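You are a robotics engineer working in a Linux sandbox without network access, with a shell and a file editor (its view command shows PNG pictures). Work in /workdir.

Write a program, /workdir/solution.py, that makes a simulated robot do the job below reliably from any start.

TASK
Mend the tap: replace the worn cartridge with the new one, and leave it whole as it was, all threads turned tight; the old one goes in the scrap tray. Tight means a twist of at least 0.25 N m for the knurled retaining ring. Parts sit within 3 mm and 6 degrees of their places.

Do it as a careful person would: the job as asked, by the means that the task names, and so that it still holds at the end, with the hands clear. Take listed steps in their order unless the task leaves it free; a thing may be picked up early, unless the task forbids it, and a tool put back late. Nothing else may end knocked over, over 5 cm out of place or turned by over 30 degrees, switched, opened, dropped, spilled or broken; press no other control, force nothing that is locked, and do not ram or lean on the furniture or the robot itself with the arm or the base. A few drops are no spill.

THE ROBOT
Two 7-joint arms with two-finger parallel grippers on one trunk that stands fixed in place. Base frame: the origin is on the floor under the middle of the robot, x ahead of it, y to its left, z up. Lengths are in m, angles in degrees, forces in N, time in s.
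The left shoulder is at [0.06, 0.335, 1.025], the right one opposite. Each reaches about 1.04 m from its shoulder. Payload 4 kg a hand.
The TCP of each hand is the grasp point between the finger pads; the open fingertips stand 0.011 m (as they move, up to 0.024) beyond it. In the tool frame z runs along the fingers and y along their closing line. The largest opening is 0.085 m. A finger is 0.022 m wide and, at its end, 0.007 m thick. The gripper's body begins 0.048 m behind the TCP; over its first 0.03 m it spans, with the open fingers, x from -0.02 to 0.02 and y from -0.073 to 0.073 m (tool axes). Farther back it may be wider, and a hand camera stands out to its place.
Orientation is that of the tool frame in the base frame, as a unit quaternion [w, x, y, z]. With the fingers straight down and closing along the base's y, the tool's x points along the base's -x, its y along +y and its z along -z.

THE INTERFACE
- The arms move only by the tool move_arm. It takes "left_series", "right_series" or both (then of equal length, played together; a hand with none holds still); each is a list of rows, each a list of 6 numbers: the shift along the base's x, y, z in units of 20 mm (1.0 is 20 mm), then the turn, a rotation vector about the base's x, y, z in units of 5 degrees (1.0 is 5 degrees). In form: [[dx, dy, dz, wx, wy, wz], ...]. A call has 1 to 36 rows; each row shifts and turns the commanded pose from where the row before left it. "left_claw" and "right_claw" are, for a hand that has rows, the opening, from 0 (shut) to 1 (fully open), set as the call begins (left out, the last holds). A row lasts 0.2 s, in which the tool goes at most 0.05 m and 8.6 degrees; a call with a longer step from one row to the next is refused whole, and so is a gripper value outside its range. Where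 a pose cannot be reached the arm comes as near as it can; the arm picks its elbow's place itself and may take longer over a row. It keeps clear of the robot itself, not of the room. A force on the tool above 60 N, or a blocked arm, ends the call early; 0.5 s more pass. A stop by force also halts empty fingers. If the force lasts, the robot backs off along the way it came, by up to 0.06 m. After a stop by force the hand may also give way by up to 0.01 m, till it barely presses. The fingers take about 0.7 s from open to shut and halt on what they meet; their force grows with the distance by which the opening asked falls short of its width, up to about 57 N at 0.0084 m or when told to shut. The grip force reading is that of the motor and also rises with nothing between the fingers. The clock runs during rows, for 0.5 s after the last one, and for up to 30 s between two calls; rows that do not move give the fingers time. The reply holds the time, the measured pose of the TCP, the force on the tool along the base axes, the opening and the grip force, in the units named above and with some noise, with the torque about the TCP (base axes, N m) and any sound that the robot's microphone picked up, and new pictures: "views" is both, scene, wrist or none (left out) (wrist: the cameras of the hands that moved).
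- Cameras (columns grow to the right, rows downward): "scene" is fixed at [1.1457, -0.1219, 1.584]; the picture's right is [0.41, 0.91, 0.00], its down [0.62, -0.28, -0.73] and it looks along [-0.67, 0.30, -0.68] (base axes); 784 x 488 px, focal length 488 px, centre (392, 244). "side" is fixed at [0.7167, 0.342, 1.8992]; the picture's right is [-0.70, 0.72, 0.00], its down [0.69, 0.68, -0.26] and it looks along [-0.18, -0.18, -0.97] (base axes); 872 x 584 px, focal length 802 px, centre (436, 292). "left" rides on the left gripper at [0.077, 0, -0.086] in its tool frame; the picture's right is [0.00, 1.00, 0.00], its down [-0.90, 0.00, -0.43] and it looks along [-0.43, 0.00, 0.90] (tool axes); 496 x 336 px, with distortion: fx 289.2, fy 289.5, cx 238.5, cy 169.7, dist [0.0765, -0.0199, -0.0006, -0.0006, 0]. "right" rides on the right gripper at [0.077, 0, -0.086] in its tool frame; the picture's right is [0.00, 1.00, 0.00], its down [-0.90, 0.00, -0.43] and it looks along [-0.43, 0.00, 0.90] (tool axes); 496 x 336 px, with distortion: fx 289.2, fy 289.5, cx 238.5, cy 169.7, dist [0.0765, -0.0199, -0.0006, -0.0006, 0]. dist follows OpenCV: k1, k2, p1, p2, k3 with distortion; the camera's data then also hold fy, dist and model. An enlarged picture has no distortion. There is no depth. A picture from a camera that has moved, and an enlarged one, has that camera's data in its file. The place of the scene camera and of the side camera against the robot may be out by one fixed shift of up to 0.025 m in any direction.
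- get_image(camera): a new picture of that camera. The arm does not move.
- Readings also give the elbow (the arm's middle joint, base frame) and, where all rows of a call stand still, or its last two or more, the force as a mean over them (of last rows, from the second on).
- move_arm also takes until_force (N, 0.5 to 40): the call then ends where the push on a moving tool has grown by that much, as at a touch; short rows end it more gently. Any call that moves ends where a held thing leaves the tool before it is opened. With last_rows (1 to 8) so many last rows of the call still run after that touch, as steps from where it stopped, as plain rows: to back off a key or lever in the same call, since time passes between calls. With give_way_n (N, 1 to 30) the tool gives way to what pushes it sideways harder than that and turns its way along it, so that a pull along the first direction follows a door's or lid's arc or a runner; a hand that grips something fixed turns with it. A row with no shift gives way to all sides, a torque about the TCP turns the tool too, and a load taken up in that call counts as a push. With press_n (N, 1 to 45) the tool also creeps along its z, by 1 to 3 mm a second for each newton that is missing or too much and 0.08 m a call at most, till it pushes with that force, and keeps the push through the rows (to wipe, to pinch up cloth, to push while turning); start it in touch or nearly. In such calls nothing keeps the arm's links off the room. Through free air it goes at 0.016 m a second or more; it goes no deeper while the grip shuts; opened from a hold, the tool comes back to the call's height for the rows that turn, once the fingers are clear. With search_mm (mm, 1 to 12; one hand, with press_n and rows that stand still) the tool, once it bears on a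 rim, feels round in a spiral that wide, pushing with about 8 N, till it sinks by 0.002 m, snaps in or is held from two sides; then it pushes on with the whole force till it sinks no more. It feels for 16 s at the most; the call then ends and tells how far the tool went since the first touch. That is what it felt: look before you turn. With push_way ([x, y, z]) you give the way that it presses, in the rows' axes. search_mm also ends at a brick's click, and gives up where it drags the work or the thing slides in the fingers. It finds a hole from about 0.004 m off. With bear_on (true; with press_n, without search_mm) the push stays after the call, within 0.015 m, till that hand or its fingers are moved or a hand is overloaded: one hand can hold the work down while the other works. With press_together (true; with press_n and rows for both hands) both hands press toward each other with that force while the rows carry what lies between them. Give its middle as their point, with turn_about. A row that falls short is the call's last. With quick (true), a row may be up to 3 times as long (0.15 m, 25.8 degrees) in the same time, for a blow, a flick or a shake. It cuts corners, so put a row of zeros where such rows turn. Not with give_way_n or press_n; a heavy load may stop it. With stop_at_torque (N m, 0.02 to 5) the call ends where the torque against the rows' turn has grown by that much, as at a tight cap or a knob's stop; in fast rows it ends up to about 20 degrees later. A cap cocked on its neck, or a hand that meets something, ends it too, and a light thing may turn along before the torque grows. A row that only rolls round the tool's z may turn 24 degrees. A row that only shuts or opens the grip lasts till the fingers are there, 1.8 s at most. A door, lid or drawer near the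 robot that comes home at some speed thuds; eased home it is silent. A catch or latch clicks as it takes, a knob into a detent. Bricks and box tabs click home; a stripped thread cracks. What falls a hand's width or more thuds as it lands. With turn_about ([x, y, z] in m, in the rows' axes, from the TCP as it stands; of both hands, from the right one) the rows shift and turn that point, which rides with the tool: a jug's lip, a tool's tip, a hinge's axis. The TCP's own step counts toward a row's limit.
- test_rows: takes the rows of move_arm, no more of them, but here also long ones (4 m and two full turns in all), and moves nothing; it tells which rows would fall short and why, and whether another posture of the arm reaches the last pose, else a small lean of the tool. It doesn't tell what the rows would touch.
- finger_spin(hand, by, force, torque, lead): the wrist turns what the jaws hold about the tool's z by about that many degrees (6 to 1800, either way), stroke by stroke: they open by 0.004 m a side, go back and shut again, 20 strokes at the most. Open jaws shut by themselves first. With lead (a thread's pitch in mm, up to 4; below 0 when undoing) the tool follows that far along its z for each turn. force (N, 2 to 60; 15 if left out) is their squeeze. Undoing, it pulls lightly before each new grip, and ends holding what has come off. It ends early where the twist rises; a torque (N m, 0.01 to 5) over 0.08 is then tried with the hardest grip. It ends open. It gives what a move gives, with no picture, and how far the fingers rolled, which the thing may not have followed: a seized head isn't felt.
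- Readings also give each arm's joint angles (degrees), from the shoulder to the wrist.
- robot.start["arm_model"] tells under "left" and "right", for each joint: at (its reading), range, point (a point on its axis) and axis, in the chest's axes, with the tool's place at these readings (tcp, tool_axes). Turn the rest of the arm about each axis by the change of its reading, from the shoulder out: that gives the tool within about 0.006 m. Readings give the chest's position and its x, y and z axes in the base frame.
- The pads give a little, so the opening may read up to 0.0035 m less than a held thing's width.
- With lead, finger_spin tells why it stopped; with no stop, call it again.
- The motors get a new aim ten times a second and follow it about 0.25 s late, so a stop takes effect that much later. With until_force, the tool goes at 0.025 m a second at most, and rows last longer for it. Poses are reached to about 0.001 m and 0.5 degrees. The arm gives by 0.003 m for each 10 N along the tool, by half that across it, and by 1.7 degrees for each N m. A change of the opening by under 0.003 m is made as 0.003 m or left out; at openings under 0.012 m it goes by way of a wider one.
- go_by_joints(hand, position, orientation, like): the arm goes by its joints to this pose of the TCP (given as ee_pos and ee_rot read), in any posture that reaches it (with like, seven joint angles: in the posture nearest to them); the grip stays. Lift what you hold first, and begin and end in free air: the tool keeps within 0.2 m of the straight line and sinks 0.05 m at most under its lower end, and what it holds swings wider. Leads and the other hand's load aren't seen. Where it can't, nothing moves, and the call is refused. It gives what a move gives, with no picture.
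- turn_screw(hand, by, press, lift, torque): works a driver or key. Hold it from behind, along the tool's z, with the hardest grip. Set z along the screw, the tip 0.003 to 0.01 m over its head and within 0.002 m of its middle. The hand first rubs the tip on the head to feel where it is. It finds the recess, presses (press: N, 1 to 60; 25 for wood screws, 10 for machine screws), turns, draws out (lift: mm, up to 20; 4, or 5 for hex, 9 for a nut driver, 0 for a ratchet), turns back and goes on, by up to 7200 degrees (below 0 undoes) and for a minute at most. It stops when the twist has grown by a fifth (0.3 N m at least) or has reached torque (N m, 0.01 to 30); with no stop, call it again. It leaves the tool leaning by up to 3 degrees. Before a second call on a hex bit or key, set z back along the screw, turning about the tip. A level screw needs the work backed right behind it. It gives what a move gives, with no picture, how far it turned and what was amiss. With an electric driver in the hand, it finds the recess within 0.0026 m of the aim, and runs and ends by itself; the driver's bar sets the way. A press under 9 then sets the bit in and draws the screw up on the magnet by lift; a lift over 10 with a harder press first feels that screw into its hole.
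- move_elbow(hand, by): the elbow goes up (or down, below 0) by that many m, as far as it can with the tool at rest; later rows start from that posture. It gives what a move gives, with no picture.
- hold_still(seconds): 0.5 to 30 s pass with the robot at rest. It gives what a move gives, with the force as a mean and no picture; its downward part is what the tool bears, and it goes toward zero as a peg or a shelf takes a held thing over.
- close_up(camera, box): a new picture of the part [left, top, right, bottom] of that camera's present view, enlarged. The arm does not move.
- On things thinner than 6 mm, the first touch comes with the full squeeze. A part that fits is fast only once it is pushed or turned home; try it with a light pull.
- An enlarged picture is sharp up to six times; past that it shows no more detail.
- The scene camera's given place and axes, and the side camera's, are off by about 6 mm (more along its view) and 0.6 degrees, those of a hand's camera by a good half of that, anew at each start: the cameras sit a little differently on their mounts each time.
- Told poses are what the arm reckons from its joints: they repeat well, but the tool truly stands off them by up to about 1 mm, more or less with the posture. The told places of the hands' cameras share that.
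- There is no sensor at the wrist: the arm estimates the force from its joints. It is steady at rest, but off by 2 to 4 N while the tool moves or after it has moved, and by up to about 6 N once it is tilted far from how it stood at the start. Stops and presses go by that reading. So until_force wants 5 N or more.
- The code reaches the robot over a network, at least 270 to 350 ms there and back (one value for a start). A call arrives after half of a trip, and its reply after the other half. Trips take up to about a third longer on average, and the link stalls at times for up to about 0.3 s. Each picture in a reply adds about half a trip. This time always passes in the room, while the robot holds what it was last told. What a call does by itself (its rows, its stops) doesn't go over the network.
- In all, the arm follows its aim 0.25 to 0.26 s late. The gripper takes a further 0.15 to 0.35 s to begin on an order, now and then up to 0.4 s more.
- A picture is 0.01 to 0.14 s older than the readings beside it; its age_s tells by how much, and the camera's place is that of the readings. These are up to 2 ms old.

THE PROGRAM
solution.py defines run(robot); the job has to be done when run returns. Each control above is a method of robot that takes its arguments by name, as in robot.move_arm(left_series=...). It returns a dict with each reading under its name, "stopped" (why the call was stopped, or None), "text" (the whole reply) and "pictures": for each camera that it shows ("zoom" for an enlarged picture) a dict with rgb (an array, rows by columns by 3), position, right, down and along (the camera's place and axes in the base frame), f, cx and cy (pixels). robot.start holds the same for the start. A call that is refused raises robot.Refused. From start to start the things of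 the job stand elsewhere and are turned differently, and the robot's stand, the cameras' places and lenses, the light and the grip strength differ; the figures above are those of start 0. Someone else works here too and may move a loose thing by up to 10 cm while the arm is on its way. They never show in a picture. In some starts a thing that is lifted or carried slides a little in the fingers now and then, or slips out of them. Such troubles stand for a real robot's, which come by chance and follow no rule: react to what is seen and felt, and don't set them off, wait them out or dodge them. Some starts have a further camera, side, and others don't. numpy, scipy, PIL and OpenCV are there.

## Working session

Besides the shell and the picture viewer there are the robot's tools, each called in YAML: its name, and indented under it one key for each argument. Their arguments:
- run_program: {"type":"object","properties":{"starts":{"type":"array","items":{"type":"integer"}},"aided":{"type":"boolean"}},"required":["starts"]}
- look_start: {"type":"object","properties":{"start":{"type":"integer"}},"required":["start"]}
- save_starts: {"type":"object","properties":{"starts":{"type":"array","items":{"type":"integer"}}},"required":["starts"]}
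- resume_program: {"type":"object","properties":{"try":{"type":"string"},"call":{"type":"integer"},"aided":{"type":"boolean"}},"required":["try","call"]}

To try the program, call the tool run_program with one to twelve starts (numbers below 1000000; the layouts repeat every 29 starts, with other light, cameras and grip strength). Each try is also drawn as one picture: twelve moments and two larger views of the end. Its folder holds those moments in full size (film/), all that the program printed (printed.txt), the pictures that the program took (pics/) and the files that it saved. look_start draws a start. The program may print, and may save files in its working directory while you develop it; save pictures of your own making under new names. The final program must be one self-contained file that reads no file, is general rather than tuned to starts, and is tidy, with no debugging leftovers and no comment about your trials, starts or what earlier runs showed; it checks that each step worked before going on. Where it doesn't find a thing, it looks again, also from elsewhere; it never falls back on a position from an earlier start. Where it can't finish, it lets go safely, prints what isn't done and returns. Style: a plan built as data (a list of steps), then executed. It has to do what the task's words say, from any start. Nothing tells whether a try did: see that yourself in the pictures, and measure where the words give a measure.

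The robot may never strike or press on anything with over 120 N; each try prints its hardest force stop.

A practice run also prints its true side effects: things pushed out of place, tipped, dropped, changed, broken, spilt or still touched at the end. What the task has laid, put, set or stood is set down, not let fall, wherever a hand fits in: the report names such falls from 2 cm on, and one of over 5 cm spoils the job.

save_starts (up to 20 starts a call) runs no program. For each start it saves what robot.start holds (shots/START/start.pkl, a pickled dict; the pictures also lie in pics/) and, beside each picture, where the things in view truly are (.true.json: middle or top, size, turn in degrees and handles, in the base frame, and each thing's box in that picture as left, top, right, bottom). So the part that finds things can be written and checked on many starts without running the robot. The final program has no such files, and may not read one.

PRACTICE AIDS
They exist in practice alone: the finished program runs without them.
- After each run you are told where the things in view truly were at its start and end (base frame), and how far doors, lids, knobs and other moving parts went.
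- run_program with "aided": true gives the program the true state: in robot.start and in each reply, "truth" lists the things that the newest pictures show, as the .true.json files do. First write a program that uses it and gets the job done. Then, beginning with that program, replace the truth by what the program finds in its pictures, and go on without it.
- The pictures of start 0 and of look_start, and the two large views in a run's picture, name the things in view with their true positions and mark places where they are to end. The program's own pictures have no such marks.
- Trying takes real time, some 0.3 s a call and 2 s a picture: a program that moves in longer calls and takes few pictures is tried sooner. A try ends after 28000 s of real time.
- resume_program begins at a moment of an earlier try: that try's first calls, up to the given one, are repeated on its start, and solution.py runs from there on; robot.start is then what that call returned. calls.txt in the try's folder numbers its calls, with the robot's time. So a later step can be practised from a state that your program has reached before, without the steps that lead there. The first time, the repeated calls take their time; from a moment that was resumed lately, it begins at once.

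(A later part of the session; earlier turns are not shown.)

```bash
cd /workdir && ls dev && wc -l dev/p*.py && cat dev/p4.py
```

```text
a1.py
a2.py
e1.py
e2.py
e3.py
e4.py
e5.py
e6.py
kin.py
ld.py
lib.py
lib2.py
log.py
log2.py
m.py
mk.sh
old
p1.py
p2.py
p3.py
p4.py
resume.txt
rs.py
tr.sh
undef.py
x1.py
  122 dev/p1.py
  406 dev/p2.py
  188 dev/p3.py
  799 dev/p4.py
 1515 total


# ---------------------------------------------------------------- room on the bench

class Ground:
    """A map of where the bench is bare wood, round the tap. Each view has a vote on what it shows."""
    HALF, STEP = 0.42, 0.002

    def __init__(self, tap, views):
        self.centre = spot(tap)
        maps = [view.from_above(self.centre, self.HALF, self.STEP) for view in views]
        self.points = maps[0][0]
        local = carried(inverse(tap), self.points)
        self.under_tap = inside(local, widened(PLATE, 0.006)) | inside(local, (0, 0.19, -0.014, 0.014))
        self.border = inside(local, widened(PLATE, 0.035)) & ~inside(local, widened(PLATE, 0.012))
        samples = np.concatenate([rgb[known & self.border & (rgb.max(2) < 250)] for _, rgb, known in maps])
        self.wood = np.median(self.yellowness(samples))
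        self.votes = self.to_thing = self.to_brink = np.zeros(self.border.shape)
        self.busy = np.zeros(self.border.shape, bool)

    @staticmethod
    def yellowness(rgb):
        return np.log((rgb[..., 1] + 10) / (rgb[..., 2] + 10))

    def read(self, view, rods):
        """A view on the map: its colours, where it is not hidden by the rods, and where it shows sharp edges."""
        _, rgb, known = view.from_above(self.centre, self.HALF, self.STEP)
        known[known] = ~Shape(rods=rods).hides(self.points[known], spot(view.pose))
        known = cv2.erode(known.astype(np.uint8), np.ones((9, 9))) > 0
        rgb = cv2.GaussianBlur(cv2.morphologyEx(rgb, cv2.MORPH_CLOSE, np.ones((3, 3))), (0, 0), 0.8)
        return rgb, known, norm(np.gradient(np.log(rgb[..., 2] + 10)), axis=0) > 0.11

    def add(self, view, rods):
        rgb, known, sharp = self.read(view, rods)
        yellow, glare = self.yellowness(rgb) - self.wood, rgb[..., 1] > 235
        thing = morph(sharp | (yellow > 0.15) | (yellow < -0.09) & ~glare, cv2.MORPH_CLOSE, 7)
        self.busy |= morph(sharp & known, cv2.MORPH_DILATE, 5)
        self.vote(known * np.where(thing, -1.1, np.where(glare, 0.3, 1.0)))

    def avoid(self, point):
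        self.vote(-4 * (self.distances(point) < 0.03))

    def vote(self, votes):
        self.votes = np.clip(self.votes + votes, -2, 2)
        taken = morph((self.votes <= 0) | self.under_tap, cv2.MORPH_OPEN, 3)
        labels = cv2.connectedComponents(np.uint8(~taken))[1]
        bare = np.isin(labels, labels[self.border]) & ~taken
        off_bench = morph(~bare & ~self.under_tap, cv2.MORPH_OPEN, 61)
        self.to_thing, self.to_brink = (
            self.STEP * cv2.distanceTransform(np.pad(np.uint8(mask), 1), cv2.DIST_L2, 5)[1:-1, 1:-1]
            for mask in (bare, ~off_bench))

    def distances(self, point):
        return norm((self.points - point)[..., :2], axis=2)

    def cells(self, points):
        cells = np.round((points - self.points[0, 0])[..., :2] / self.STEP).astype(int)
        return tuple(np.moveaxis(np.clip(cells, 0, len(self.points) - 1), -1, 0))

    def room(self, points):
        """How far it is from each point to the nearest thing on the bench, or to its edge."""
        return self.to_thing[self.cells(points)]

    def risk(self, points):
        """How much too near the bench's edge each point is for a part that may fall there."""
        return lack(self.to_brink[self.cells(points)], 0.18)

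    def bend(self, start, end):
        """The point by way of which a path from start to end is short, over bare bench and far from its edge."""
        bends = (start + end) / 2 + grid(span(0.12, 0.02), span(0.12, 0.02), [0])
        costs = 0
        for tip in start, end:
            path = tip + np.linspace(0, 1, 16)[:, None, None] * (bends - tip)
            costs += norm(bends - tip, axis=1) * (1 + 60 * lack(self.room(path), 0.06) + 150 * self.risk(path)).mean(0)
        return bends[costs.argmin()]

    def news(self, view, rods, near):
        """A few places where a view shows some thing, those first that are new to the map and near a point."""
        _, known, sharp = self.read(view, rods)
        weight = np.where(self.busy, 0.15, 1) * np.exp(-self.distances(near) / 0.2) * (self.to_brink > 0)
        heat = cv2.GaussianBlur(known * sharp * weight, (0, 0), 0.013 / self.STEP)
        for _ in range(4):
            place = self.points[np.unravel_index(heat.argmax(), heat.shape)]
            if view.shows(place):
                sight = spot(view.pose) - place
                yield place + 0.018 * (sight / sight[2] - UP)
            heat[self.distances(place) < 0.05] = 0


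def morph(mask, kind, size):
    return cv2.morphologyEx(np.uint8(mask), kind, cv2.getStructuringElement(cv2.MORPH_ELLIPSE, (size, size))) > 0


def lack(value, wanted):
    return np.maximum(wanted - value, 0)


def hand_balls(opening):
    """Middles and radii of balls that wrap the fingers, knuckles, body, camera and wrist, in tool axes."""
    half = [(0, opening / 2 + 0.005, 0.010, 0.012), (0, opening / 2 + 0.014, -0.018, 0.018), (0, 0.055, -0.055, 0.022),
            (0.08, 0.02, -0.095, 0.028)]
    balls = [(x, side * y, z, radius) for x, y, z, radius in half for side in (-1, 1)]
    balls = np.array(balls + [(0, 0, -0.09, 0.045), (0, 0, -0.15, 0.048), (0, 0, -0.21, 0.048)])
    return balls[:, :3], balls[:, 3]


def distance_to_rod(points, start, end):
    share = np.clip((points - start) @ (end - start) / norm(end - start) ** 2, 0, 1)
    return norm(points - start - share[..., None] * (end - start), axis=-1)


def grasp_pose(part, pose, yaw, lean):
    """The tool's pose that takes a part with the ends of the pads."""
    axes, angle = leant(yaw, lean), np.radians(abs(lean))
    corner = 0.007 * np.cos(angle) + 0.011 * np.sin(angle)  # how far the fingertips reach under the grip
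    if is_standing(pose):
        pad = point_of(pose, part.tips + corner)
    else:
        pad = point_of(pose, part.waist)
        pad[2] = max(pad[2], part.lowest(pose) + part.floor + corner)
    return frame(pad - (fingertips(part.width) - 0.007) * axes[:, 2], axes)


def setting_lean(in_hand):
    """The hand's lean that sets a part down as nearly upright as it can, and the quarter turns then left."""
    lean = np.degrees(np.arctan2(in_hand[0, 2], -in_hand[2, 2]))
    return next((wrap(lean + 90 * left), abs(left)) for left in (0, 1, -1, 2) if -40 < wrap(lean + 90 * left) < 58)


def backed_off(tool, distance):
    return tool @ frame(-distance * UP)


# ---------------------------------------------------------------- the job

BENCH_GUESS = 0.85  # only to find the tap; its true height is measured there
TRAVEL = 0.215  # the TCP's height over the bench between places
CLUTTER = 0.055  # how high the other things on the bench are taken to be
PLAY = 0.022  # how much wider than a part the fingers open
MOUNT_PLAY = np.array([0.003, 0.003, 0.003, 0.35, 0.35, 0.35])
GIVE = 1.7  # degrees that the arm gives for each N m
TIGHT = 0.4  # N m; well over the 0.25 that is asked for


class Job:
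    """What is known of the work, and the moves and looks that the steps are made of."""

    def __init__(self, robot):
        self.robot = robot
        self.arms = [Arm(robot, name) for name in ("left", "right")]
        self.arm = self.tap = self.tray = self.ground = None
        self.bench = BENCH_GUESS
        self.poses = {}  # where each part rests; for the held one, where it was taken from
        self.held = self.in_hand = None
        self.fallen = set()  # parts that have not been seen since they slipped
        self.blocked = []  # grasps that have just failed

    def on_tap(self, height, yaw=None):
        return upright(point_of(self.tap, height), yaw_of(self.tap) if yaw is None else yaw)

    def is_on_tap(self, pose):
        return apart(pose, self.tap) < 0.02 and pose[2, 3] > self.bench + 0.06

    def is_seated(self, part, pose):
        return apart(pose, self.tap) < 0.003 and tilt_of(pose) < 6 and abs(self.over_seat(part, pose)) < 0.01

    def over_seat(self, part, pose):
        return pose[2, 3] - point_of(self.tap, part.seat)[2]

    def shape_of(self, part, pose):
        return part.sunk if self.is_on_tap(pose) else part.shape

    def rods(self, but=None):
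        """The room that the tap and its parts take up, wherever they are."""
        things = [(self.tap, TAP_RODS)]
        things += [(self.arm.pose @ self.in_hand if part is self.held else pose, part.shape.rods)
                   for part, pose in self.poses.items() if part is not but]
        return [(*carried(pose, [start, end]), radius) for pose, rods in things for start, end, radius in rods]

    # ---- getting about

    def outward(self, pose):
        """The yaw at which the wrist is in the middle of its range, over a pose."""
        return self.arm.linkage.azimuth(spot(pose)) + 180

    def reaches(self, *tools):
        """Whether the arm can take each of these poses, and rise from it."""
        linkage = self.arm.linkage
        return all(abs(linkage.twist(pose)) < 145 and linkage.posture(pose) is not None
                   for tool in tools for pose in (tool, raised(tool, 0.06)))

    def leaning(self, point, axes, place):
        """The first pose place(axes) that is within reach, with the tool leant ever more outward."""
        hinge = heading(self.arm.linkage.azimuth(point) - 90)
        for lean in [*range(0, 52, 4), -8, -16, -24]:
            pose = place(turn(lean * hinge) @ axes)
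            if self.arm.linkage.posture(pose) is not None:
                return pose
        raise Trouble("the place is out of reach")

    def overhead(self, tool, height=TRAVEL):
        point = np.r_[spot(tool)[:2], self.bench + height]
        return self.leaning(point, tool[:3, :3], lambda axes: frame(point, axes))

    def facing(self, point, yaw, height=TRAVEL, lean=0):
        """A pose at a height over the bench, with the fingers pointing at a point."""
        drop = self.bench + height - point[2]
        return self.leaning(point, leant(yaw, lean), lambda axes: frame(point + axes[:, 2] * drop / axes[2, 2], axes))

    def rise(self):
        """Go up to the height of travel, at first without turning the tool."""
        arm = self.arm
        height = arm.pose[2, 3] - self.bench
        if height < TRAVEL - 0.01:
            arm.move(self.overhead(arm.aim, min(height + 0.055, TRAVEL)), pace=0.012, slack=0.03)
        if height < TRAVEL - 0.065:
            arm.move(self.overhead(arm.aim), slack=0.02)

    def travel(self, tool, opening=None):
        """Go to a pose with the hand empty."""
        self.rise()
        self.arm.lift_elbow()
        self.arm.move(tool, opening)

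    def carry(self, tool):
        """Bring the held part to over a pose of the tool, keeping over bare bench."""
        arm = self.arm
        self.rise()
        if apart(arm.aim, tool) > 0.12:
            bend = self.ground.bend(spot(arm.aim), spot(self.overhead(tool)))
            arm.move(self.overhead(frame(bend, arm.aim[:3, :3])), pace=0.02, slack=0.02)
        arm.move(self.overhead(tool), pace=0.02)
        if arm.opening < self.held.width - 0.008:
            raise Slip("the fingers are empty")

    def crowding(self, tools, part):
        """How much the hand lacks of easy room on its way down to each of these poses."""
        middles, radii = hand_balls(part.width + PLAY)
        balls = carried(tools, middles)
        way = np.array([balls + lift * UP - back * tools[:, None, :3, 2]
                        for lift, back in ((0, 0), (0.04, 0), (0.08, 0), (0, 0.04), (0.04, 0.05), (0.08, 0.05))])
        gaps = np.min([distance_to_rod(way, start, end) - radius for start, end, radius in self.rods(part)], (0, 1))
        gaps = (gaps - radii).min(-1)
        room = np.maximum(self.ground.room(balls), balls[..., 2] - self.bench - CLUTTER) - radii
        return (lack(gaps, 0.02) + 5 * lack(gaps, 0.004) + 100 * lack(gaps, -0.004)
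                + 0.3 * lack(room, 0.012).sum(-1) + lack(room, 0).sum(-1))

    # ---- looking

    def look_at(self, point, yaw, height=TRAVEL, lean=0):
        tool = self.facing(point, yaw, height, lean)
        if self.held is None:
            self.travel(tool, FULL_OPENING)
        else:
            self.carry(tool)
        return self.arm.look()

    def looks_round(self, point, yaw=None, widths=(0.14, 0.28)):
        """Views of a place: from above, from other sides, and then of the bench round it."""
        point = np.r_[point[:2], self.bench]
        middle = self.outward(frame(point))
        yield self.look_at(point, middle if yaw is None else yaw)
        for twist in (-70, 70):
            yield self.look_at(point, middle + twist, TRAVEL + 0.03)
        for width, way in itertools.product(widths, range(0, 360, 90)):
            aside = point + width * heading(yaw_of(self.tap) + way)
            if 0.33 < norm((aside - self.arm.linkage.shoulder)[:2]) < 0.88:
                yield self.look_at(aside, self.outward(frame(aside)), TRAVEL + 0.06)

    def track_tap(self, view, half=0.0):
        """Follow the tap, which stands loose, by its plate; tell whether that was seen."""
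        start = self.tap
        if half:
            guess = match_tap(view, spot(self.tap), half)[1]
            start = frame(spot(guess), turn(wrap(yaw_of(guess) - yaw_of(start)) * UP) @ start[:3, :3])
        pose, share = refine([view], TAP, start, np.array([0.003, 0.003, 0, 0, 0, 2]), (0.005, 0.003, 0.001, 0.001))
        if share < 0.6:
            return not half and self.track_tap(view, 0.12)
        for part, place in self.poses.items():
            if self.is_on_tap(place):
                self.poses[part] = pose @ inverse(self.tap) @ place
        self.tap = pose
        return True

    def enlarge(self, view, part, pose):
        return self.arm.enlarge(view, part.middle(pose), 0.055 if part is HANDLE else 0.04)

    def find(self, view, part, last, wanted=0.55):
        """Place a part that rests about as last says, from the present view; tell whether it does."""
        shape, seated = self.shape_of(part, last), self.is_seated(part, last)
        start = last if seated else slide(view, shape, last, 0.022, 0.001)[1]
        if part is HANDLE or not is_standing(last):
            pivot = spot(start) if is_standing(last) else part.middle(start)
            start = best_of(view, shape, upright(pivot, span(12, 1)) @ frame(-pivot) @ start)[1]
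        close = self.enlarge(view, part, start)
        play = [0.001, 0.001, 0.0001, 0, 0, 2] if tilt_of(last) < 3 else [0.001, 0.001, 0.0003, 1, 1, 2]
        if seated:
            heights = part.seat + np.arange(-0.002, 0.01, 0.0005)
            start = best_of(close, shape, upright([point_of(self.tap, z) for z in heights], yaw_of(start)))[1]
            play = [0.0002, 0.0002, 0.001, 0, 0, 2]
        score, pose = merit([close], shape, start, play, (0.002, 0.001))
< truncated lines 334-488 >
....pose[2, 3]
            arm.shift(0.001)
            arm.shift(PITCH * stroke / 360, stroke, rows=12)
            arm.shift(0.002)
            if arm.pose[2, 3] - start > 0.0026:
                return
            arm.grip(RING.width + 0.016)
            pose[2, 3] += min(PITCH * stroke / 360, 0.0045 - self.over_seat(RING, pose))
        raise Trouble("the ring does not come off")

    def let_go(self, pose):
        """Open the fingers on a part that rests at a pose, and draw them away."""
        part, self.held = self.held, None
        self.poses[part] = pose
        self.arm.grip(part.width + PLAY)
        self.arm.move(backed_off(self.arm.aim, 0.04), pace=0.012)
        self.rise()

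    def set_down(self, pose, over=0.02):
        """Lower the held part till it rests at a pose, and let go of it."""
        arm, tool = self.arm, self.tool_for(pose)
        self.carry(tool)
        arm.move(raised(tool, 0.06))
        met = arm.feel_to(raised(tool, over), 0.005)
        for _ in range(2):
            if not met or arm.pose[2, 3] > tool[2, 3] + 0.003:
                met = arm.feel_to(raised(tool, -0.01))
        if not met or arm.pose[2, 3] > tool[2, 3] + over:
            self.ground.avoid(self.held.middle(pose))
            raise Trouble(f"the {self.held.name} does not come to rest at the right height")
        self.let_go(pose)

    def places(self, points):
        """Poses in which the held part can be set down at these points, and the wrist's twist for each."""
        index, twists = grid(range(len(points)), np.arange(-120, 121, 30)).T.astype(int)
        resting = self.held.resting(leant(0, setting_lean(self.in_hand)[0]) @ self.in_hand[:3, :3])
        return upright(points[index], self.arm.linkage.azimuth(points[index]) + 180 + twists) @ resting, twists

    def choose_place(self):
        """A pose on bare bench for the held part, with room for the hand."""
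        part, shoulder, left = self.held, self.arm.linkage.shoulder, setting_lean(self.in_hand)[1]
        points = self.ground.points[::8, ::8].reshape(-1, 3)
        reach = norm((points - shoulder)[:, :2], axis=1)
        points = points[(self.ground.room(points) > 0.032) & (reach > 0.36) & (reach < 0.72)]
        if not len(points):
            raise Trouble("there is no room on the bench")
        poses, twists = self.places(points)
        tools, points = self.tool_for(poses), part.middle(poses)
        room = self.ground.room(carried(poses, part.shape.points[::6])).min(1)
        others = [self.tray] + [pose for other, pose in self.poses.items() if other is not part]
        alone = np.min([norm((points - spot(pose))[:, :2], axis=1) for pose in others], 0)
        costs = (self.crowding(tools, part) + lack(room, 0.045) + 5 * lack(room, 0.012) + 0.3 * self.ground.risk(points)
                 + 0.3 * lack(alone, 0.13) + 3 * lack(alone, 0.075) + 0.03 * norm(points - spot(self.tap), axis=1)
                 + 0.15 * lack(0.6, norm((points - shoulder)[:, :2], axis=1)) + 0.00005 * np.abs(twists))
        for index in np.argsort(costs)[:400]:
            if self.reaches(tools[index]) and (part is WORN or not left or self.can_turn_up(part, poses[index], left)):
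                return poses[index]
        raise Trouble("there is no room within reach")

    def can_turn_up(self, part, pose, left):
        """Whether a part that lies at a pose, so many quarter turns from upright, can be turned further."""
        try:
            return setting_lean(leant(*self.choose_grasp(part, pose)).T @ pose[:3, :3])[1] < left
        except Trouble:
            return False

    def put_on_bench(self):
        for _ in range(3):
            pose = self.choose_place()
            self.carry(self.tool_for(pose))
            room = self.ground.room(self.held.middle(pose))
            self.ground.add(self.arm.look(), self.rods())
            if self.ground.room(self.held.middle(pose)) > min(room - 0.008, 0.045):
                break
        self.set_down(pose)

    def recover(self, trouble):
        """Get into a state from which a step can begin again: with the hand empty and high."""
        arm, part = self.arm, self.held
        if arm is None:
            return
        arm.aim = arm.pose
        if part is not None and (isinstance(trouble, Slip) or arm.opening < part.width - 0.008):
            self.held, self.poses[part] = None, arm.pose @ self.in_hand
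            self.fallen.add(part)
        if self.held is not None:
            self.put_on_bench()
            return
        arm.play([STILL] * 4, max(arm.opening + 0.012, 0.07))
        if arm.pose[2, 3] < self.bench + 0.06:
            arm.move(backed_off(arm.aim, 0.04), pace=0.012)
        self.rise()


# ---------------------------------------------------------------- the steps

def find_tap(job):
    """Pick out the tap from afar, then make sure of it from above with the nearer hand."""
    def nearer(pose):
        return min(job.arms, key=lambda arm: norm(spot(pose) - arm.linkage.shoulder))

    def hover_over(pose):
        if job.arm not in (None, nearer(pose)):
            job.arm.rest()
        job.arm = nearer(pose)
        job.arm.swing_to(job.facing(spot(pose), job.outward(pose), 0.31))

    for arm in job.arms:
        arm.rest()
    views = [View(job.robot.get_image(camera="scene")["pictures"]["scene"])] + [arm.look() for arm in job.arms]
    views += [View(picture) for name, picture in job.robot.start["pictures"].items() if name == "side"]
    guesses = ranked([match_tap(view, np.array([0.55, 0, job.bench]), 0.5) for view in views], len(views))
    guesses += [upright([0.52, y, job.bench]) for y in (0.12, -0.12, 0.4, -0.4)]
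    for index, guess in enumerate(guesses):
        reach = norm((spot(guess) - nearer(guess).linkage.shoulder)[:2])
        if not 0.35 < reach < 0.75 or any(apart(guess, other) < 0.05 for other in guesses[:index]):
            continue
        hover_over(guess)
        view = job.arm.look()
        pose, share = refine([view], TAP, match_tap(view, spot(guess), 0.25)[1], np.array([0.01, 0.01, 0.01, 0, 0, 3]),
                             (0.008, 0.005, 0.003, 0.002))
        if share > 0.6:
            if nearer(pose) is not job.arm:
                hover_over(pose)
            job.tap, job.bench = pose, pose[2, 3]
            return
    raise Trouble("the tap is not to be seen")


def measure_tap(job):
    """Look at the tap from all round: that gives its axis, the bench's height and how the camera truly sits."""
    top, middle = point_of(job.tap, 0.1), job.outward(job.tap)
    views = [job.look_at(top, middle + twist, height, lean) for twist, height, lean in
             ((-120, 0.28, 12), (-85, 0.22, -14), (0, 0.25, 0), (85, 0.22, 14), (120, 0.28, -12))]
    play = np.array([0.005, 0.005, 0.005, 0, 0, 2])
    pose, _ = refine(views, TAP, job.tap, play, (0.009, 0.006, 0.004, 0.002), MOUNT_PLAY)
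    pose, share = refine(views, WHOLE_TAP, pose, play + [0, 0, 0, 0.1, 0.1, 0], (0.002, 0.001, 0.001), MOUNT_PLAY)
    if share < 0.7:
        job.arm.mount[:] = 0
        job.track_tap(views[-1])
        raise Trouble("the views of the tap do not agree")
    job.tap, job.bench = pose, pose[2, 3]
    job.poses = {part: job.on_tap(part.seat) for part in (HANDLE, RING, WORN)}
    job.ground = Ground(pose, views)
    for view in views:
        job.ground.add(view, job.rods())


def find_loose_things(job):
    """Find the new cartridge and the scrap tray, and map the bare bench on the way."""
    for view in job.looks_round(spot(job.tap), widths=(0.24,)):
        if job.tray is None:
            job.tray = next(iter(tray_patches(view, spot(job.tap), 0.48)), None)
        if NEW not in job.poses:
            any(job.find(view, NEW, guess) for guess in blue_patches(view, spot(job.tap), 0.48))
        job.ground.add(view, job.rods())
    if job.tray is None or NEW not in job.poses:
        raise Trouble("the new cartridge and the scrap tray are not both to be seen")


def put_aside(job, part):
    if job.is_on_tap(job.poses[part]):
        job.take(part)
        job.put_on_bench()
    if job.is_on_tap(job.locate(part, yaw_and_lean(job.arm.pose)[0])):
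        raise Trouble(f"the {part.name} is still on the tap")


def scrap(job, part):
    job.pick_up(part)
    job.find_tray()
    poses, twists = job.places(point_of(job.tray, TRAY_FLOOR)[None])
    costs = job.crowding(job.tool_for(poses), part) + 0.0002 * np.abs(twists)
    poses = [pose for pose in poses[np.argsort(costs)] if job.reaches(job.tool_for(pose))]
    if not poses:
        raise Trouble("the scrap tray is out of reach")
    job.set_down(poses[0])
    view = job.find_tray()
    points, rgb, known = view.from_above(point_of(job.tray, 0.015), 0.07, 0.002)
    floor = inside(carried(inverse(job.tray), points), widened(TRAY, -0.012))
    if (floor & known & ~is_red(rgb)).sum() * 0.002 ** 2 < 0.0006:
        raise Trouble(f"the {part.name} is not in the tray")


def line_up(job, part, yaw):
    """Hang the held part straight over its seat, by how it is seen to lie in the fingers."""
    arm = job.arm
    job.carry(job.tool_for(job.on_tap(part.free, yaw)))
    for _ in range(3):
        arm.move(job.tool_for(job.on_tap(part.free, yaw)))
        view, expected = arm.look(), arm.pose @ job.in_hand
        if not job.track_tap(view):
            raise Trouble("the tap is not to be seen")
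        score, pose = held_pose(view, job.enlarge(view, part, expected), part, expected)
        if score > 0.5:
            job.in_hand = inverse(arm.pose) @ pose
        if score <= 0.5 or tilt_of(pose) < 3:
            arm.move(job.tool_for(job.on_tap(part.free, yaw)))
            return
    raise Trouble(f"the {part.name} does not hang straight")


def set_on(job, part):
    """Carry a part to the tap, and lower it into place by touch."""
    arm, yaw = job.arm, None if part is HANDLE else job.outward(job.tap)
    job.take(part)
    line_up(job, part, yaw)
    seated = job.tool_for(job.on_tap(part.seat, yaw))

    def is_high():
        return arm.pose[2, 3] > seated[2, 3] + part.proud

    for _ in range(2):
        if is_high():
            arm.feel_to(raised(seated, -0.004))
    if is_high():
        arm.play([STILL] * 2, press_n=10, search_mm=5, push_way=[0, 0, -1])
    if is_high():
        raise Trouble(f"the {part.name} does not go down into its place")
    job.let_go(job.on_tap(part.seat, yaw))
    if job.inspect(part) > part.proud:
        raise Trouble(f"the {part.name} stands too high")
    if part is HANDLE and abs(wrap(yaw_of(job.poses[part]) - yaw_of(job.tap))) > 4:
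        raise Trouble("the lever does not point along the spout")


def straddle_ring(job, height, twist):
    """Bring the open fingers round the ring, at a height over its seat and a twist of the wrist."""
    tool = grasp_pose(RING, job.on_tap(RING.seat + height), job.outward(job.tap) + twist, 0)
    if job.arm.pose[2, 3] > tool[2, 3] + 0.05:
        job.travel(job.overhead(tool), RING.width + 0.016)
        job.arm.move(raised(tool, 0.05))
        if job.arm.feel_to(tool, 0.005) and job.arm.feel_to(tool):
            raise Trouble("the fingers met something on their way to the ring")
    job.arm.move(tool, RING.width + 0.016)


def screw_down(job):
    """Start the ring on its thread under a light push, and spin it down to its seat."""
    arm, height = job.arm, job.inspect(RING)
    for _ in range(4):
        straddle_ring(job, height, 90)
        if height > 0.0025:
            job.shut_on(RING)
            arm.shift(yaw=-160, rows=14, press_n=8)
            arm.grip(RING.width + 0.016)
            straddle_ring(job, height - 0.0005, 70)
        for _ in range(3):
            if arm.spin(by=1200, force=30, lead=1000 * PITCH, torque=0.3):
                break
        height = job.inspect(RING)
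        if height < 0.0025:
            return
    raise Trouble("the ring does not run down its thread")


def tighten(job):
    """Turn the ring on in small steps. The arm gives under the twist, and its springing back measures that."""
    arm, strain = job.arm, 0.5 * GIVE
    for _ in range(8):
        straddle_ring(job, 0, 70)
        job.shut_on(RING)
        for _ in range(40):
            arm.shift(yaw=-1)
            if turn_between(arm.aim[:3, :3], arm.pose[:3, :3])[2] > strain:
                strain += 0.1 * GIVE
                break
        strained = arm.pose
        arm.grip(RING.width + 0.016)
        twist = turn_between(arm.pose[:3, :3], strained[:3, :3])[2] / GIVE
        if twist > TIGHT:
            break
    else:
        raise Trouble("the ring does not come tight")
    if job.inspect(RING) > 0.0025:
        raise Trouble("the ring is tight, but not down on its seat")
    print(f"the ring holds a twist of {twist:.2f} N m")


def press_home(job):
    """Press on the handle's top with shut fingers till it snaps onto the stem."""
    arm = job.arm
    job.inspect(HANDLE)
    top = frame(point_of(job.tap, HANDLE.seat + 0.034 + fingertips(0)), attitude(job.outward(job.tap)))
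    job.travel(job.overhead(top), 0)
    arm.move(raised(top, 0.012))
    arm.feel_to(raised(top, -0.004))
    for force in (20, 35, 45, 45):
        arm.play([STILL] * 5, press_n=force)
    job.rise()
    if job.inspect(HANDLE) > 0.002 or arm.sounds[-1:] != ["snap"]:
        raise Trouble("the handle has not snapped home")


def stand_clear(job):
    job.travel(job.facing(spot(job.tap), job.outward(job.tap), 0.33), FULL_OPENING)
    job.arm.rest()


PLAN = [
    ("find the tap", find_tap),
    ("measure the tap", measure_tap),
    ("find the new cartridge and the scrap tray", find_loose_things),
    ("pull the handle off", put_aside, HANDLE),
    ("unscrew the ring", put_aside, RING),
    ("put the worn cartridge in the scrap tray", scrap, WORN),
    ("put the new cartridge in", set_on, NEW),
    ("set the ring on", set_on, RING),
    ("screw the ring down", screw_down),
    ("tighten the ring", tighten),
    ("set the handle on", set_on, HANDLE),
    ("press the handle home", press_home),
    ("take the hands clear", stand_clear),
]
TRIES = 8


def attempt(job, action, *details):
    """Do an action; give the trouble that it met, or None."""
    try:
        action(job, *details)
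    except (Trouble, job.robot.Refused) as trouble:
        return trouble
    return None


def run(robot):
    job = Job(robot)
    for index, (name, action, *details) in enumerate(PLAN):
        for _ in range(TRIES):
            trouble = attempt(job, action, *details)
            if trouble is None:
                print(f"done: {name}")
                break
            for _ in range(3):
                print(f"{name}: {trouble}")
                trouble = attempt(job, Job.recover, trouble)
                if trouble is None:
                    break
        else:
            if job.ground is not None:
                attempt(job, stand_clear)
            print("not done: " + "; ".join(step[0] for step in PLAN[index:]))
            return
```

```bash
cd /workdir && cat dev/p1.py dev/p3.py dev/mk.sh
```

```text
"""Mend the tap: strip it, scrap the worn cartridge, fit the new one and build it up again.

The arm nearer to the tap does the work, guided by its hand camera. Things are placed by fitting
their known outlines to the edges in its pictures, and every fit or set-down is ended by touch.
Lengths are in m, angles in degrees, and poses are 4 x 4 matrices in the base frame.
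"""
import functools
import itertools
import re
from dataclasses import dataclass, replace

import cv2
import numpy as np
from scipy.optimize import least_squares
from scipy.spatial.transform import Rotation


class Trouble(Exception):
    """A step did not work; it may be tried again."""


class Slip(Trouble):
    """The held part has left the fingers."""


# ---------------------------------------------------------------- geometry

UP = np.array([0.0, 0.0, 1.0])
FINGERS_DOWN = np.diag([-1.0, 1.0, -1.0])
norm, inverse = np.linalg.norm, np.linalg.inv


def wrap(angle):
    return (angle + 180) % 360 - 180


def heading(angle):
    angle = np.radians(angle)
    return np.stack([np.cos(angle), np.sin(angle), 0 * angle], -1)


def bearing(vector):
    return np.degrees(np.arctan2(vector[..., 1], vector[..., 0]))


def turn(vector):
    return Rotation.from_rotvec(vector, degrees=True).as_matrix()


def turn_between(start, end):
    return Rotation.from_matrix(end @ start.T).as_rotvec(degrees=True)


def frame(position=(0, 0, 0), axes=np.eye(3)):
    position, axes = np.asarray(position, float), np.asarray(axes, float)
    pose = np.zeros(np.broadcast_shapes(position.shape[:-1], axes.shape[:-2]) + (4, 4))
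    pose[..., :3, :3], pose[..., :3, 3], pose[..., 3, 3] = axes, position, 1
    return pose


def upright(position, yaw=0.0):
    return frame(position, turn(np.multiply.outer(yaw, UP)))


def nudged(pose, change):
    """The pose, shifted and turned along its own axes by six numbers."""
    return pose @ frame(change[..., :3], turn(change[..., 3:]))


def shifted(pose, change):
    """The pose, shifted and turned along the base's axes by six numbers."""
    return frame(spot(pose) + change[..., :3], turn(change[..., 3:]) @ pose[:3, :3])


def raised(pose, height):
    return frame(height * UP) @ pose


def spot(pose):
    return pose[:3, 3].copy()


def yaw_of(pose):
    return bearing(pose[:3, 0])


def tilt_of(pose):
    return np.degrees(np.arccos(np.clip(pose[2, 2], -1, 1)))


def is_standing(pose):
    return tilt_of(pose) < 45


def apart(pose, other):
    return norm(spot(pose)[:2] - spot(other)[:2])


def carried(pose, points):
    return np.asarray(points) @ np.swapaxes(pose[..., :3, :3], -1, -2) + pose[..., None, :3, 3]


def point_of(pose, height):
    """The point at a height on a pose's own axis."""
    return spot(pose) + height * pose[:3, 2]


def grid(*ranges):
    return np.stack(np.meshgrid(*ranges, indexing="ij"), -1).reshape(-1, len(ranges)).astype(float)


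def span(half, step):
    return np.arange(-round(half / step), round(half / step) + 1) * step


def widened(box, margin):
    return np.add(box, [-margin, margin, -margin, margin])


def inside(points, box):
    x, y = points[..., 0], points[..., 1]
    return (x > box[0]) & (x < box[1]) & (y > box[2]) & (y < box[3])


# ---------------------------------------------------------------- arms

FULL_OPENING = 0.085
STILL = [0.0] * 6


def attitude(yaw, lean=(0, 0, 0)):
    """Fingers down, turned by yaw and then leant; the camera stands on the side opposite to yaw."""
    return turn(lean) @ turn(yaw * UP) @ FINGERS_DOWN


def leant(yaw, lean):
    """The attitude at a yaw, leant about the closing line so that the fingers point to the camera's side."""
    return attitude(yaw, lean * heading(yaw + 90))


def yaw_and_lean(pose):
    hinge = np.cross(-UP, pose[:3, 2])
    lean = hinge / max(norm(hinge), 1e-9) * np.degrees(np.arctan2(norm(hinge), -pose[2, 2]))
    return bearing(turn(-lean) @ pose[:3, 1]) - 90, lean


class Linkage:
    """An arm's joints, to tell which poses it reaches with its elbow up."""

    def __init__(self, start, name):
        model, chest = start["arm_model"][name], frame(start["chest position"], np.transpose(start["chest axes"]))
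        self.rest, self.limits = np.array(model["at"], float), np.array(model["range"], float)
        self.points = carried(chest, model["point"])
        self.axes = np.array(model["axis"]) @ chest[:3, :3].T
        self.axes /= norm(self.axes, axis=1, keepdims=True)
        self.tool = chest @ frame(model["tcp"], Rotation.from_matrix(np.transpose(model["tool_axes"])).as_matrix())
        _, points, axes = self.chain(np.zeros(7))
        self.shoulder, self.swing, self.roll = points[1], np.sign(axes[0, 2]), np.sign(axes[6, 2])

    def chain(self, angles):
        pose, points, axes = np.eye(4), [], []
        for point, axis, spin in zip(self.points, self.axes, turn(self.axes * (angles - self.rest)[:, None])):
            points.append(pose[:3, :3] @ point + pose[:3, 3])
            axes.append(pose[:3, :3] @ axis)
            pose = pose @ frame(point - spin @ point, spin)
        return pose @ self.tool, np.array(points), np.array(axes)

    def azimuth(self, point):
        return bearing(point - self.shoulder)

    def twist(self, pose):
        """How far the wrist is turned from its middle, where the camera is on the far side."""
        return wrap(yaw_and_lean(pose)[0] - self.azimuth(spot(pose)) - 180)

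    def posture(self, goal):
        """Joint angles for a pose, with the elbow bent and no joint near its stop, or None."""
        low, high = self.limits[:, 0] + 5, self.limits[:, 1] - 5
        angles = np.array([self.swing * self.azimuth(spot(goal)), 30, 0, 60, 0, 90, -self.roll * self.twist(goal)])
        for _ in range(30):
            angles = np.clip(angles, low, high)
            pose, points, axes = self.chain(angles)
            error = np.r_[spot(goal) - spot(pose), 0.3 * np.radians(turn_between(pose[:3, :3], goal[:3, :3]))]
            if norm(error) < 3e-4:
                return angles if angles[3] > 14 else None
            effect = np.r_[np.cross(axes, spot(pose) - points).T, 0.3 * axes.T] * [1, 1, 0, 1, 1, 1, 1]
            change = np.degrees(effect.T @ np.linalg.solve(effect @ effect.T + 1e-4 * np.eye(6), error))
            angles = angles + change * min(1, 20 / np.abs(change).max())
        return None


class Arm:
    """One arm with its gripper and camera. aim is the pose that it was last told to take."""

    def __init__(self, robot, name):
        self.robot, self.name, self.reply = robot, name, robot.start
        self.linkage = Linkage(robot.start, name)
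        self.aim = self.pose
        self.mount = np.zeros(6)
        self.sounds = []

    def reading(self, name):
        return np.array(self.reply[f"{self.name}_{name}"])

    @property
    def pose(self):
        return frame(self.reading("ee_pos"), Rotation.from_quat(np.roll(self.reading("ee_rot"), -1)).as_matrix())

    @property
    def opening(self):
        return float(self.reading("width"))

    def note(self, reply, aim=None):
        """Keep a reply's readings and sounds, and tell why its call was stopped."""
        self.reply = reply
        self.aim = self.pose if aim is None or reply["stopped"] or "out of reach" in reply["text"] else aim
        for line in reply["text"].splitlines():
            if line.startswith("heard:"):
                self.sounds += re.findall("snap|pop", line)
        if "left the tool" in reply["text"]:
            raise Slip("it slipped out of the fingers")
        return reply["stopped"]

    def play(self, rows, opening=None, **options):
        rows, aim = np.array(rows, float), self.aim
        for row in rows:
            aim = frame(spot(aim) + 0.02 * row[:3], turn(5 * row[3:]) @ aim[:3, :3])
        options[f"{self.name}_series"] = rows.tolist()
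        if opening is not None:
            options[f"{self.name}_claw"] = float(min(opening / FULL_OPENING, 1.0))
        return self.note(self.robot.move_arm(**options), None if "press_n" in options else aim)

    def grip(self, opening):
        self.play([STILL], opening)

    def shift(self, rise=0.0, yaw=0.0, rows=1, **options):
        """Rise and turn from the present aim, and let the tool settle."""
        return self.play([[0, 0, rise / 0.02 / rows, 0, 0, yaw / 5 / rows]] * rows + [STILL], **options)

    def spin(self, **options):
        return self.note(self.robot.finger_spin(hand=self.name, **options))

    def go(self, goal, pace, opening=None, **options):
        """Play the rows to goal, turning the wrist the way its joint allows; tell why they were stopped."""
        start, linkage = self.aim, self.linkage
        (yaw, lean), (_, end_lean) = yaw_and_lean(start), yaw_and_lean(goal)
        twist = -linkage.roll * self.reading("joint angles")[6]
        twist += wrap(linkage.twist(start) - twist)
        swing = linkage.twist(goal) - twist + wrap(linkage.azimuth(spot(goal)) - linkage.azimuth(spot(start)))
        way = spot(goal) - spot(start)
        count = int(np.ceil(max(1, norm(way) / pace, np.hypot(swing, norm(end_lean - lean)) / 8)))
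        axes = [attitude(yaw + swing * t, lean + (end_lean - lean) * t) for t in np.linspace(0, 1, count + 1)]
        rows = [np.r_[way / count / 0.02, turn_between(a, b) / 5] for a, b in zip(axes, axes[1:])] + [STILL]
        for first in range(0, len(rows), 36):
            stopped = self.play(rows[first:first + 36], opening, **options)
            if stopped:
                return stopped
        return None

    def move(self, goal, opening=None, pace=0.03, slack=0.004):
        """Go straight to a pose through free air, or to within slack of it."""
        if np.allclose(goal, self.aim, atol=1e-4) and (opening is None or abs(opening - self.opening) < 0.002):
            return
        for _ in range(3):
            stopped = self.go(goal, pace, opening)
            if stopped:
                raise Trouble(f"the arm was stopped: {stopped}")
            if norm(spot(self.pose) - spot(goal)) < 0.002 and norm(turn_between(self.pose[:3, :3], goal[:3, :3])) < 1.2:
                return
            self.aim = self.pose
        if norm(spot(self.pose) - spot(goal)) > slack:
            raise Trouble("the arm does not get to its pose")

    def feel_to(self, goal, pace=0.002):
        """Go slowly toward a pose; tell whether something was met on the way."""
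        return bool(self.go(goal, pace, until_force=7))

    def swing_to(self, goal):
        """Go to a pose by the joints, into the posture with the elbow up."""
        angles = self.linkage.posture(goal)
        if angles is None:
            raise Trouble("the pose is out of reach")
        quaternion = np.roll(Rotation.from_matrix(goal[:3, :3]).as_quat(), 1)
        stopped = self.note(self.robot.go_by_joints(hand=self.name, position=spot(goal).tolist(),
                                                    orientation=quaternion.tolist(), like=angles.tolist()))
        if stopped:
            raise Trouble(f"the arm was stopped: {stopped}")

    def lift_elbow(self):
        """Bring the elbow back up if long turns of the wrist have swung it aside."""
        if abs(self.reading("joint angles")[2]) > 45:
            self.note(self.robot.move_elbow(hand=self.name, by=0.2))

    def rest(self):
        """Stand the hand high at its own side, with the camera toward the work."""
        side = np.sign(self.linkage.shoulder[1])
        self.swing_to(frame([0.30, 0.50 * side, 1.24], leant(-55 * side, -20)))

    def view(self, picture):
        return View(picture, self.mount, self.pose, self.opening)

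    def look(self):
        return self.view(self.robot.get_image(camera=self.name)["pictures"][self.name])

    def enlarge(self, view, point, half):
        """An enlarged picture of what lies within half of a point in the present view."""
        size = np.array(view.rgb.shape[1::-1])
        reach = np.clip(half * view.scale(point) * size / size[1], size / 12, size / 2)
        middle = np.clip(view.project(point), reach, size - reach)
        box = np.r_[middle - reach, middle + reach].astype(int).tolist()
        return self.view(self.robot.close_up(camera=self.name, box=box)["pictures"]["zoom"])
#!/bin/sh
cd /workdir
if [ "$1" = final ]; then cat dev/p1.py dev/p2.py dev/p3.py dev/p4.py > solution.py
else cat dev/p1.py dev/p2.py dev/p3.py dev/p4.py $1 dev/log.py dev/log2.py > solution.py; fi
python -c "import solution"; cat dev/p1.py dev/p2.py dev/p3.py dev/p4.py > /tmp/final.py; python dev/undef.py /tmp/final.py
```

```bash
cd /workdir && sed -n 325,495p dev/p4.py
```

```text
    def locate(self, part, yaw=None):
        """Find a part where it was last, or else anywhere round there, where two views have to agree."""
        earlier = []
        for index, view in enumerate(self.looks_round(part.middle(self.poses[part]), yaw)):
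            if apart(view.tool, self.tap) < 0.1:
                self.track_tap(view)
            if index == 0 and part not in self.fallen and self.find(view, part, self.poses[part]):
                return self.poses[part]
            present = list(self.sightings(view, part))
            fits = [self.fit_freely([one[1], other[1]], part, guess) for one in present for other in earlier
                    if norm(one[0] - other[0]) < 0.045 for guess in one[2] + other[2]]
            earlier += present
            if fits and best(fits)[0] > 0.52:
                self.fallen.discard(part)
                self.poses[part] = best(fits)[1]
                self.ground.add(view, self.rods())
                return self.poses[part]
        raise Trouble(f"the {part.name} is not to be seen")

    def inspect(self, part):
        """How far a part on the tap stands over its seat."""
        pose = self.locate(part)
        if not self.is_seated(part, pose):
            raise Trouble(f"the {part.name} does not sit on the tap")
        return self.over_seat(part, pose)

    def find_tray(self):
        for view in self.looks_round(spot(self.tray)):
            found = tray_patches(view, spot(self.tray), 0.26)
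            if found:
                self.tray = found[0]
                return view
        raise Trouble("the scrap tray is not to be seen")

    # ---- taking and letting go

    def tool_for(self, pose):
        """The tool's pose that brings the held part to a pose."""
        return pose @ inverse(self.in_hand)

    def grasps(self, part, pose):
        """Yaws and leans at which the fingers can take a part, each with a cost."""
        yaws = dict.fromkeys(self.outward(pose) + np.arange(-120, 121, 20), 0)
        if is_standing(pose):
            if part is HANDLE:  # on the flats of its hub, best with the lever under the camera
                yaws = {yaw_of(pose) + side * angle: cost for side in (-1, 1)
                        for angle, cost in ((168.75, 0), (146.25, 0.004), (11.25, 0.008), (33.75, 0.012))}
            return [(yaw, lean, cost + 0.0012 * abs(lean)) for yaw, cost in yaws.items() for lean in range(-30, 42, 6)]
        if part is HANDLE or tilt_of(pose) < 135:
            line = yaw_of(pose) if part is HANDLE else bearing(pose[:3, 2]) + 90
            yaws = line - 90, line + 90
        if part is WORN:  # it may lie in the tray as it lies now
            return [(yaw, lean, 0.0012 * abs(lean)) for yaw in yaws for lean in range(-30, 42, 6)]
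        return [(yaw, lean, 0.0001 * abs(lean) + 0.05 * setting_lean(leant(yaw, lean).T @ pose[:3, :3])[1])
                for yaw in yaws for lean in range(-38, 57, 4)]

    def choose_grasp(self, part, pose):
        """The yaw and the lean of a grasp that is clear of other things and brings the part on its way."""
        options = np.array(self.grasps(part, pose))
        tools = np.array([grasp_pose(part, pose, yaw, lean) for yaw, lean, _ in options])
        costs = options[:, 2] + 0.00005 * np.abs(wrap(options[:, 0] - self.outward(pose)))
        costs += sum(0.05 * (np.abs(tools - tool).max((1, 2)) < 0.3) for tool in self.blocked)
        if not self.is_on_tap(pose):
            costs += self.crowding(tools, part)
        goal = raised(self.tray, TRAY_FLOOR) if part is WORN else self.on_tap(part.seat)
        for index in np.argsort(costs)[:(costs < 0.6).sum()]:
            yaw, lean, _ = options[index]
            goal_yaw = yaw + yaw_of(goal) - yaw_of(pose) if part is HANDLE else self.outward(goal)
            at_goal = [grasp_pose(part, goal, goal_yaw, lean)] if is_standing(pose) else []
            if self.reaches(tools[index], backed_off(tools[index], 0.06), *at_goal):
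                return yaw, lean
        raise Trouble(f"the fingers cannot get at the {part.name}")

    def approach(self, part):
        """Bring the open fingers round a part, looking at it again on the way."""
        arm, last = self.arm, self.poses[part]
        seen = self.locate(part, self.choose_grasp(part, last)[0] if self.is_seated(part, last) else None)
        yaw, lean = self.choose_grasp(part, seen)
        hover = backed_off(grasp_pose(part, seen, yaw, lean), 0.06)
        self.travel(self.overhead(hover), part.width + PLAY)
        arm.move(hover)
        if not self.find(arm.look(), part, seen, 0.48):
            raise Trouble(f"the {part.name} is no longer where it was seen")
        pose = self.poses[part]
        if part is HANDLE or not is_standing(pose):
            yaw += turn_between(seen[:3, :3], pose[:3, :3])[2]
        else:
            self.poses[part] = pose = pose @ upright(0 * UP, yaw - yaw_of(pose))
        grasp = grasp_pose(part, pose, yaw, lean)
        self.blocked.append(grasp)
        arm.move(backed_off(grasp, 0.04))
        if arm.feel_to(grasp, 0.004) and arm.feel_to(grasp) and norm(spot(arm.pose) - spot(grasp)) > 0.005:
            raise Trouble(f"the fingers met something on their way to the {part.name}")

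    def shut_on(self, part):
        self.arm.grip(0)
        if abs(self.arm.opening - part.width) > 0.003:
            raise Trouble(f"the fingers have missed the {part.name}")
        self.blocked.clear()
        self.in_hand = inverse(self.arm.pose) @ self.poses[part]
        self.in_hand[1, 3] = 0

    def pick_up(self, part):
        if self.held is not None:
            self.put_on_bench()
        self.approach(part)
        if part is RING and self.is_seated(part, self.poses[part]):
            self.unscrew()
        else:
            self.shut_on(part)
        self.held = part
        if self.is_on_tap(self.poses[part]) and self.arm.shift(0.03, rows=15):
            raise Trouble(f"the {part.name} does not come off")
        self.rise()

    def take(self, part):
        """Have a part upright in the fingers. One that lies is first stood up, a quarter turn at a time."""
        for _ in range(6):
            self.pick_up(part)
            if is_standing(self.poses[part]):
                return
        raise Trouble(f"the {part.name} cannot be stood up")

    def unscrew(self):
        """Undo the ring stroke by stroke, pulling lightly after each, till it comes away."""
        arm, stroke = self.arm, 200
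        for _ in range(12):
            pose = self.poses[RING] = upright(spot(self.poses[RING]), self.outward(self.tap) - stroke / 2)
            arm.move(grasp_pose(RING, pose, yaw_of(pose), 0), RING.width + 0.016)
            self.shut_on(RING)
            start = arm.pose[2, 3]
            arm.shift(0.001)
            arm.shift(PITCH * stroke / 360, stroke, rows=12)
            arm.shift(0.002)
            if arm.pose[2, 3] - start > 0.0026:
                return
            arm.grip(RING.width + 0.016)
            pose[2, 3] += min(PITCH * stroke / 360, 0.0045 - self.over_seat(RING, pose))
        raise Trouble("the ring does not come off")

    def let_go(self, pose):
        """Open the fingers on a part that rests at a pose, and draw them away."""
        part, self.held = self.held, None
        self.poses[part] = pose
        self.arm.grip(part.width + PLAY)
        self.arm.move(backed_off(self.arm.aim, 0.04), pace=0.012)
        self.rise()

    def set_down(self, pose, over=0.02):
        """Lower the held part till it rests at a pose, and let go of it."""
        arm, tool = self.arm, self.tool_for(pose)
        self.carry(tool)
        arm.move(raised(tool, 0.06))
        met = arm.feel_to(raised(tool, over), 0.005)
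        for _ in range(2):
            if not met or arm.pose[2, 3] > tool[2, 3] + 0.003:
                met = arm.feel_to(raised(tool, -0.01))
        if not met or arm.pose[2, 3] > tool[2, 3] + over:
            self.ground.avoid(self.held.middle(pose))
            raise Trouble(f"the {self.held.name} does not come to rest at the right height")
        self.let_go(pose)

    def places(self, points):
        """Poses in which the held part can be set down at these points, and the wrist's twist for each."""
        index, twists = grid(range(len(points)), np.arange(-120, 121, 30)).T.astype(int)
        resting = self.held.resting(leant(0, setting_lean(self.in_hand)[0]) @ self.in_hand[:3, :3])
        return upright(points[index], self.arm.linkage.azimuth(points[index]) + 180 + twists) @ resting, twists

    def choose_place(self):
        """A pose on bare bench for the held part, with room for the hand."""
```

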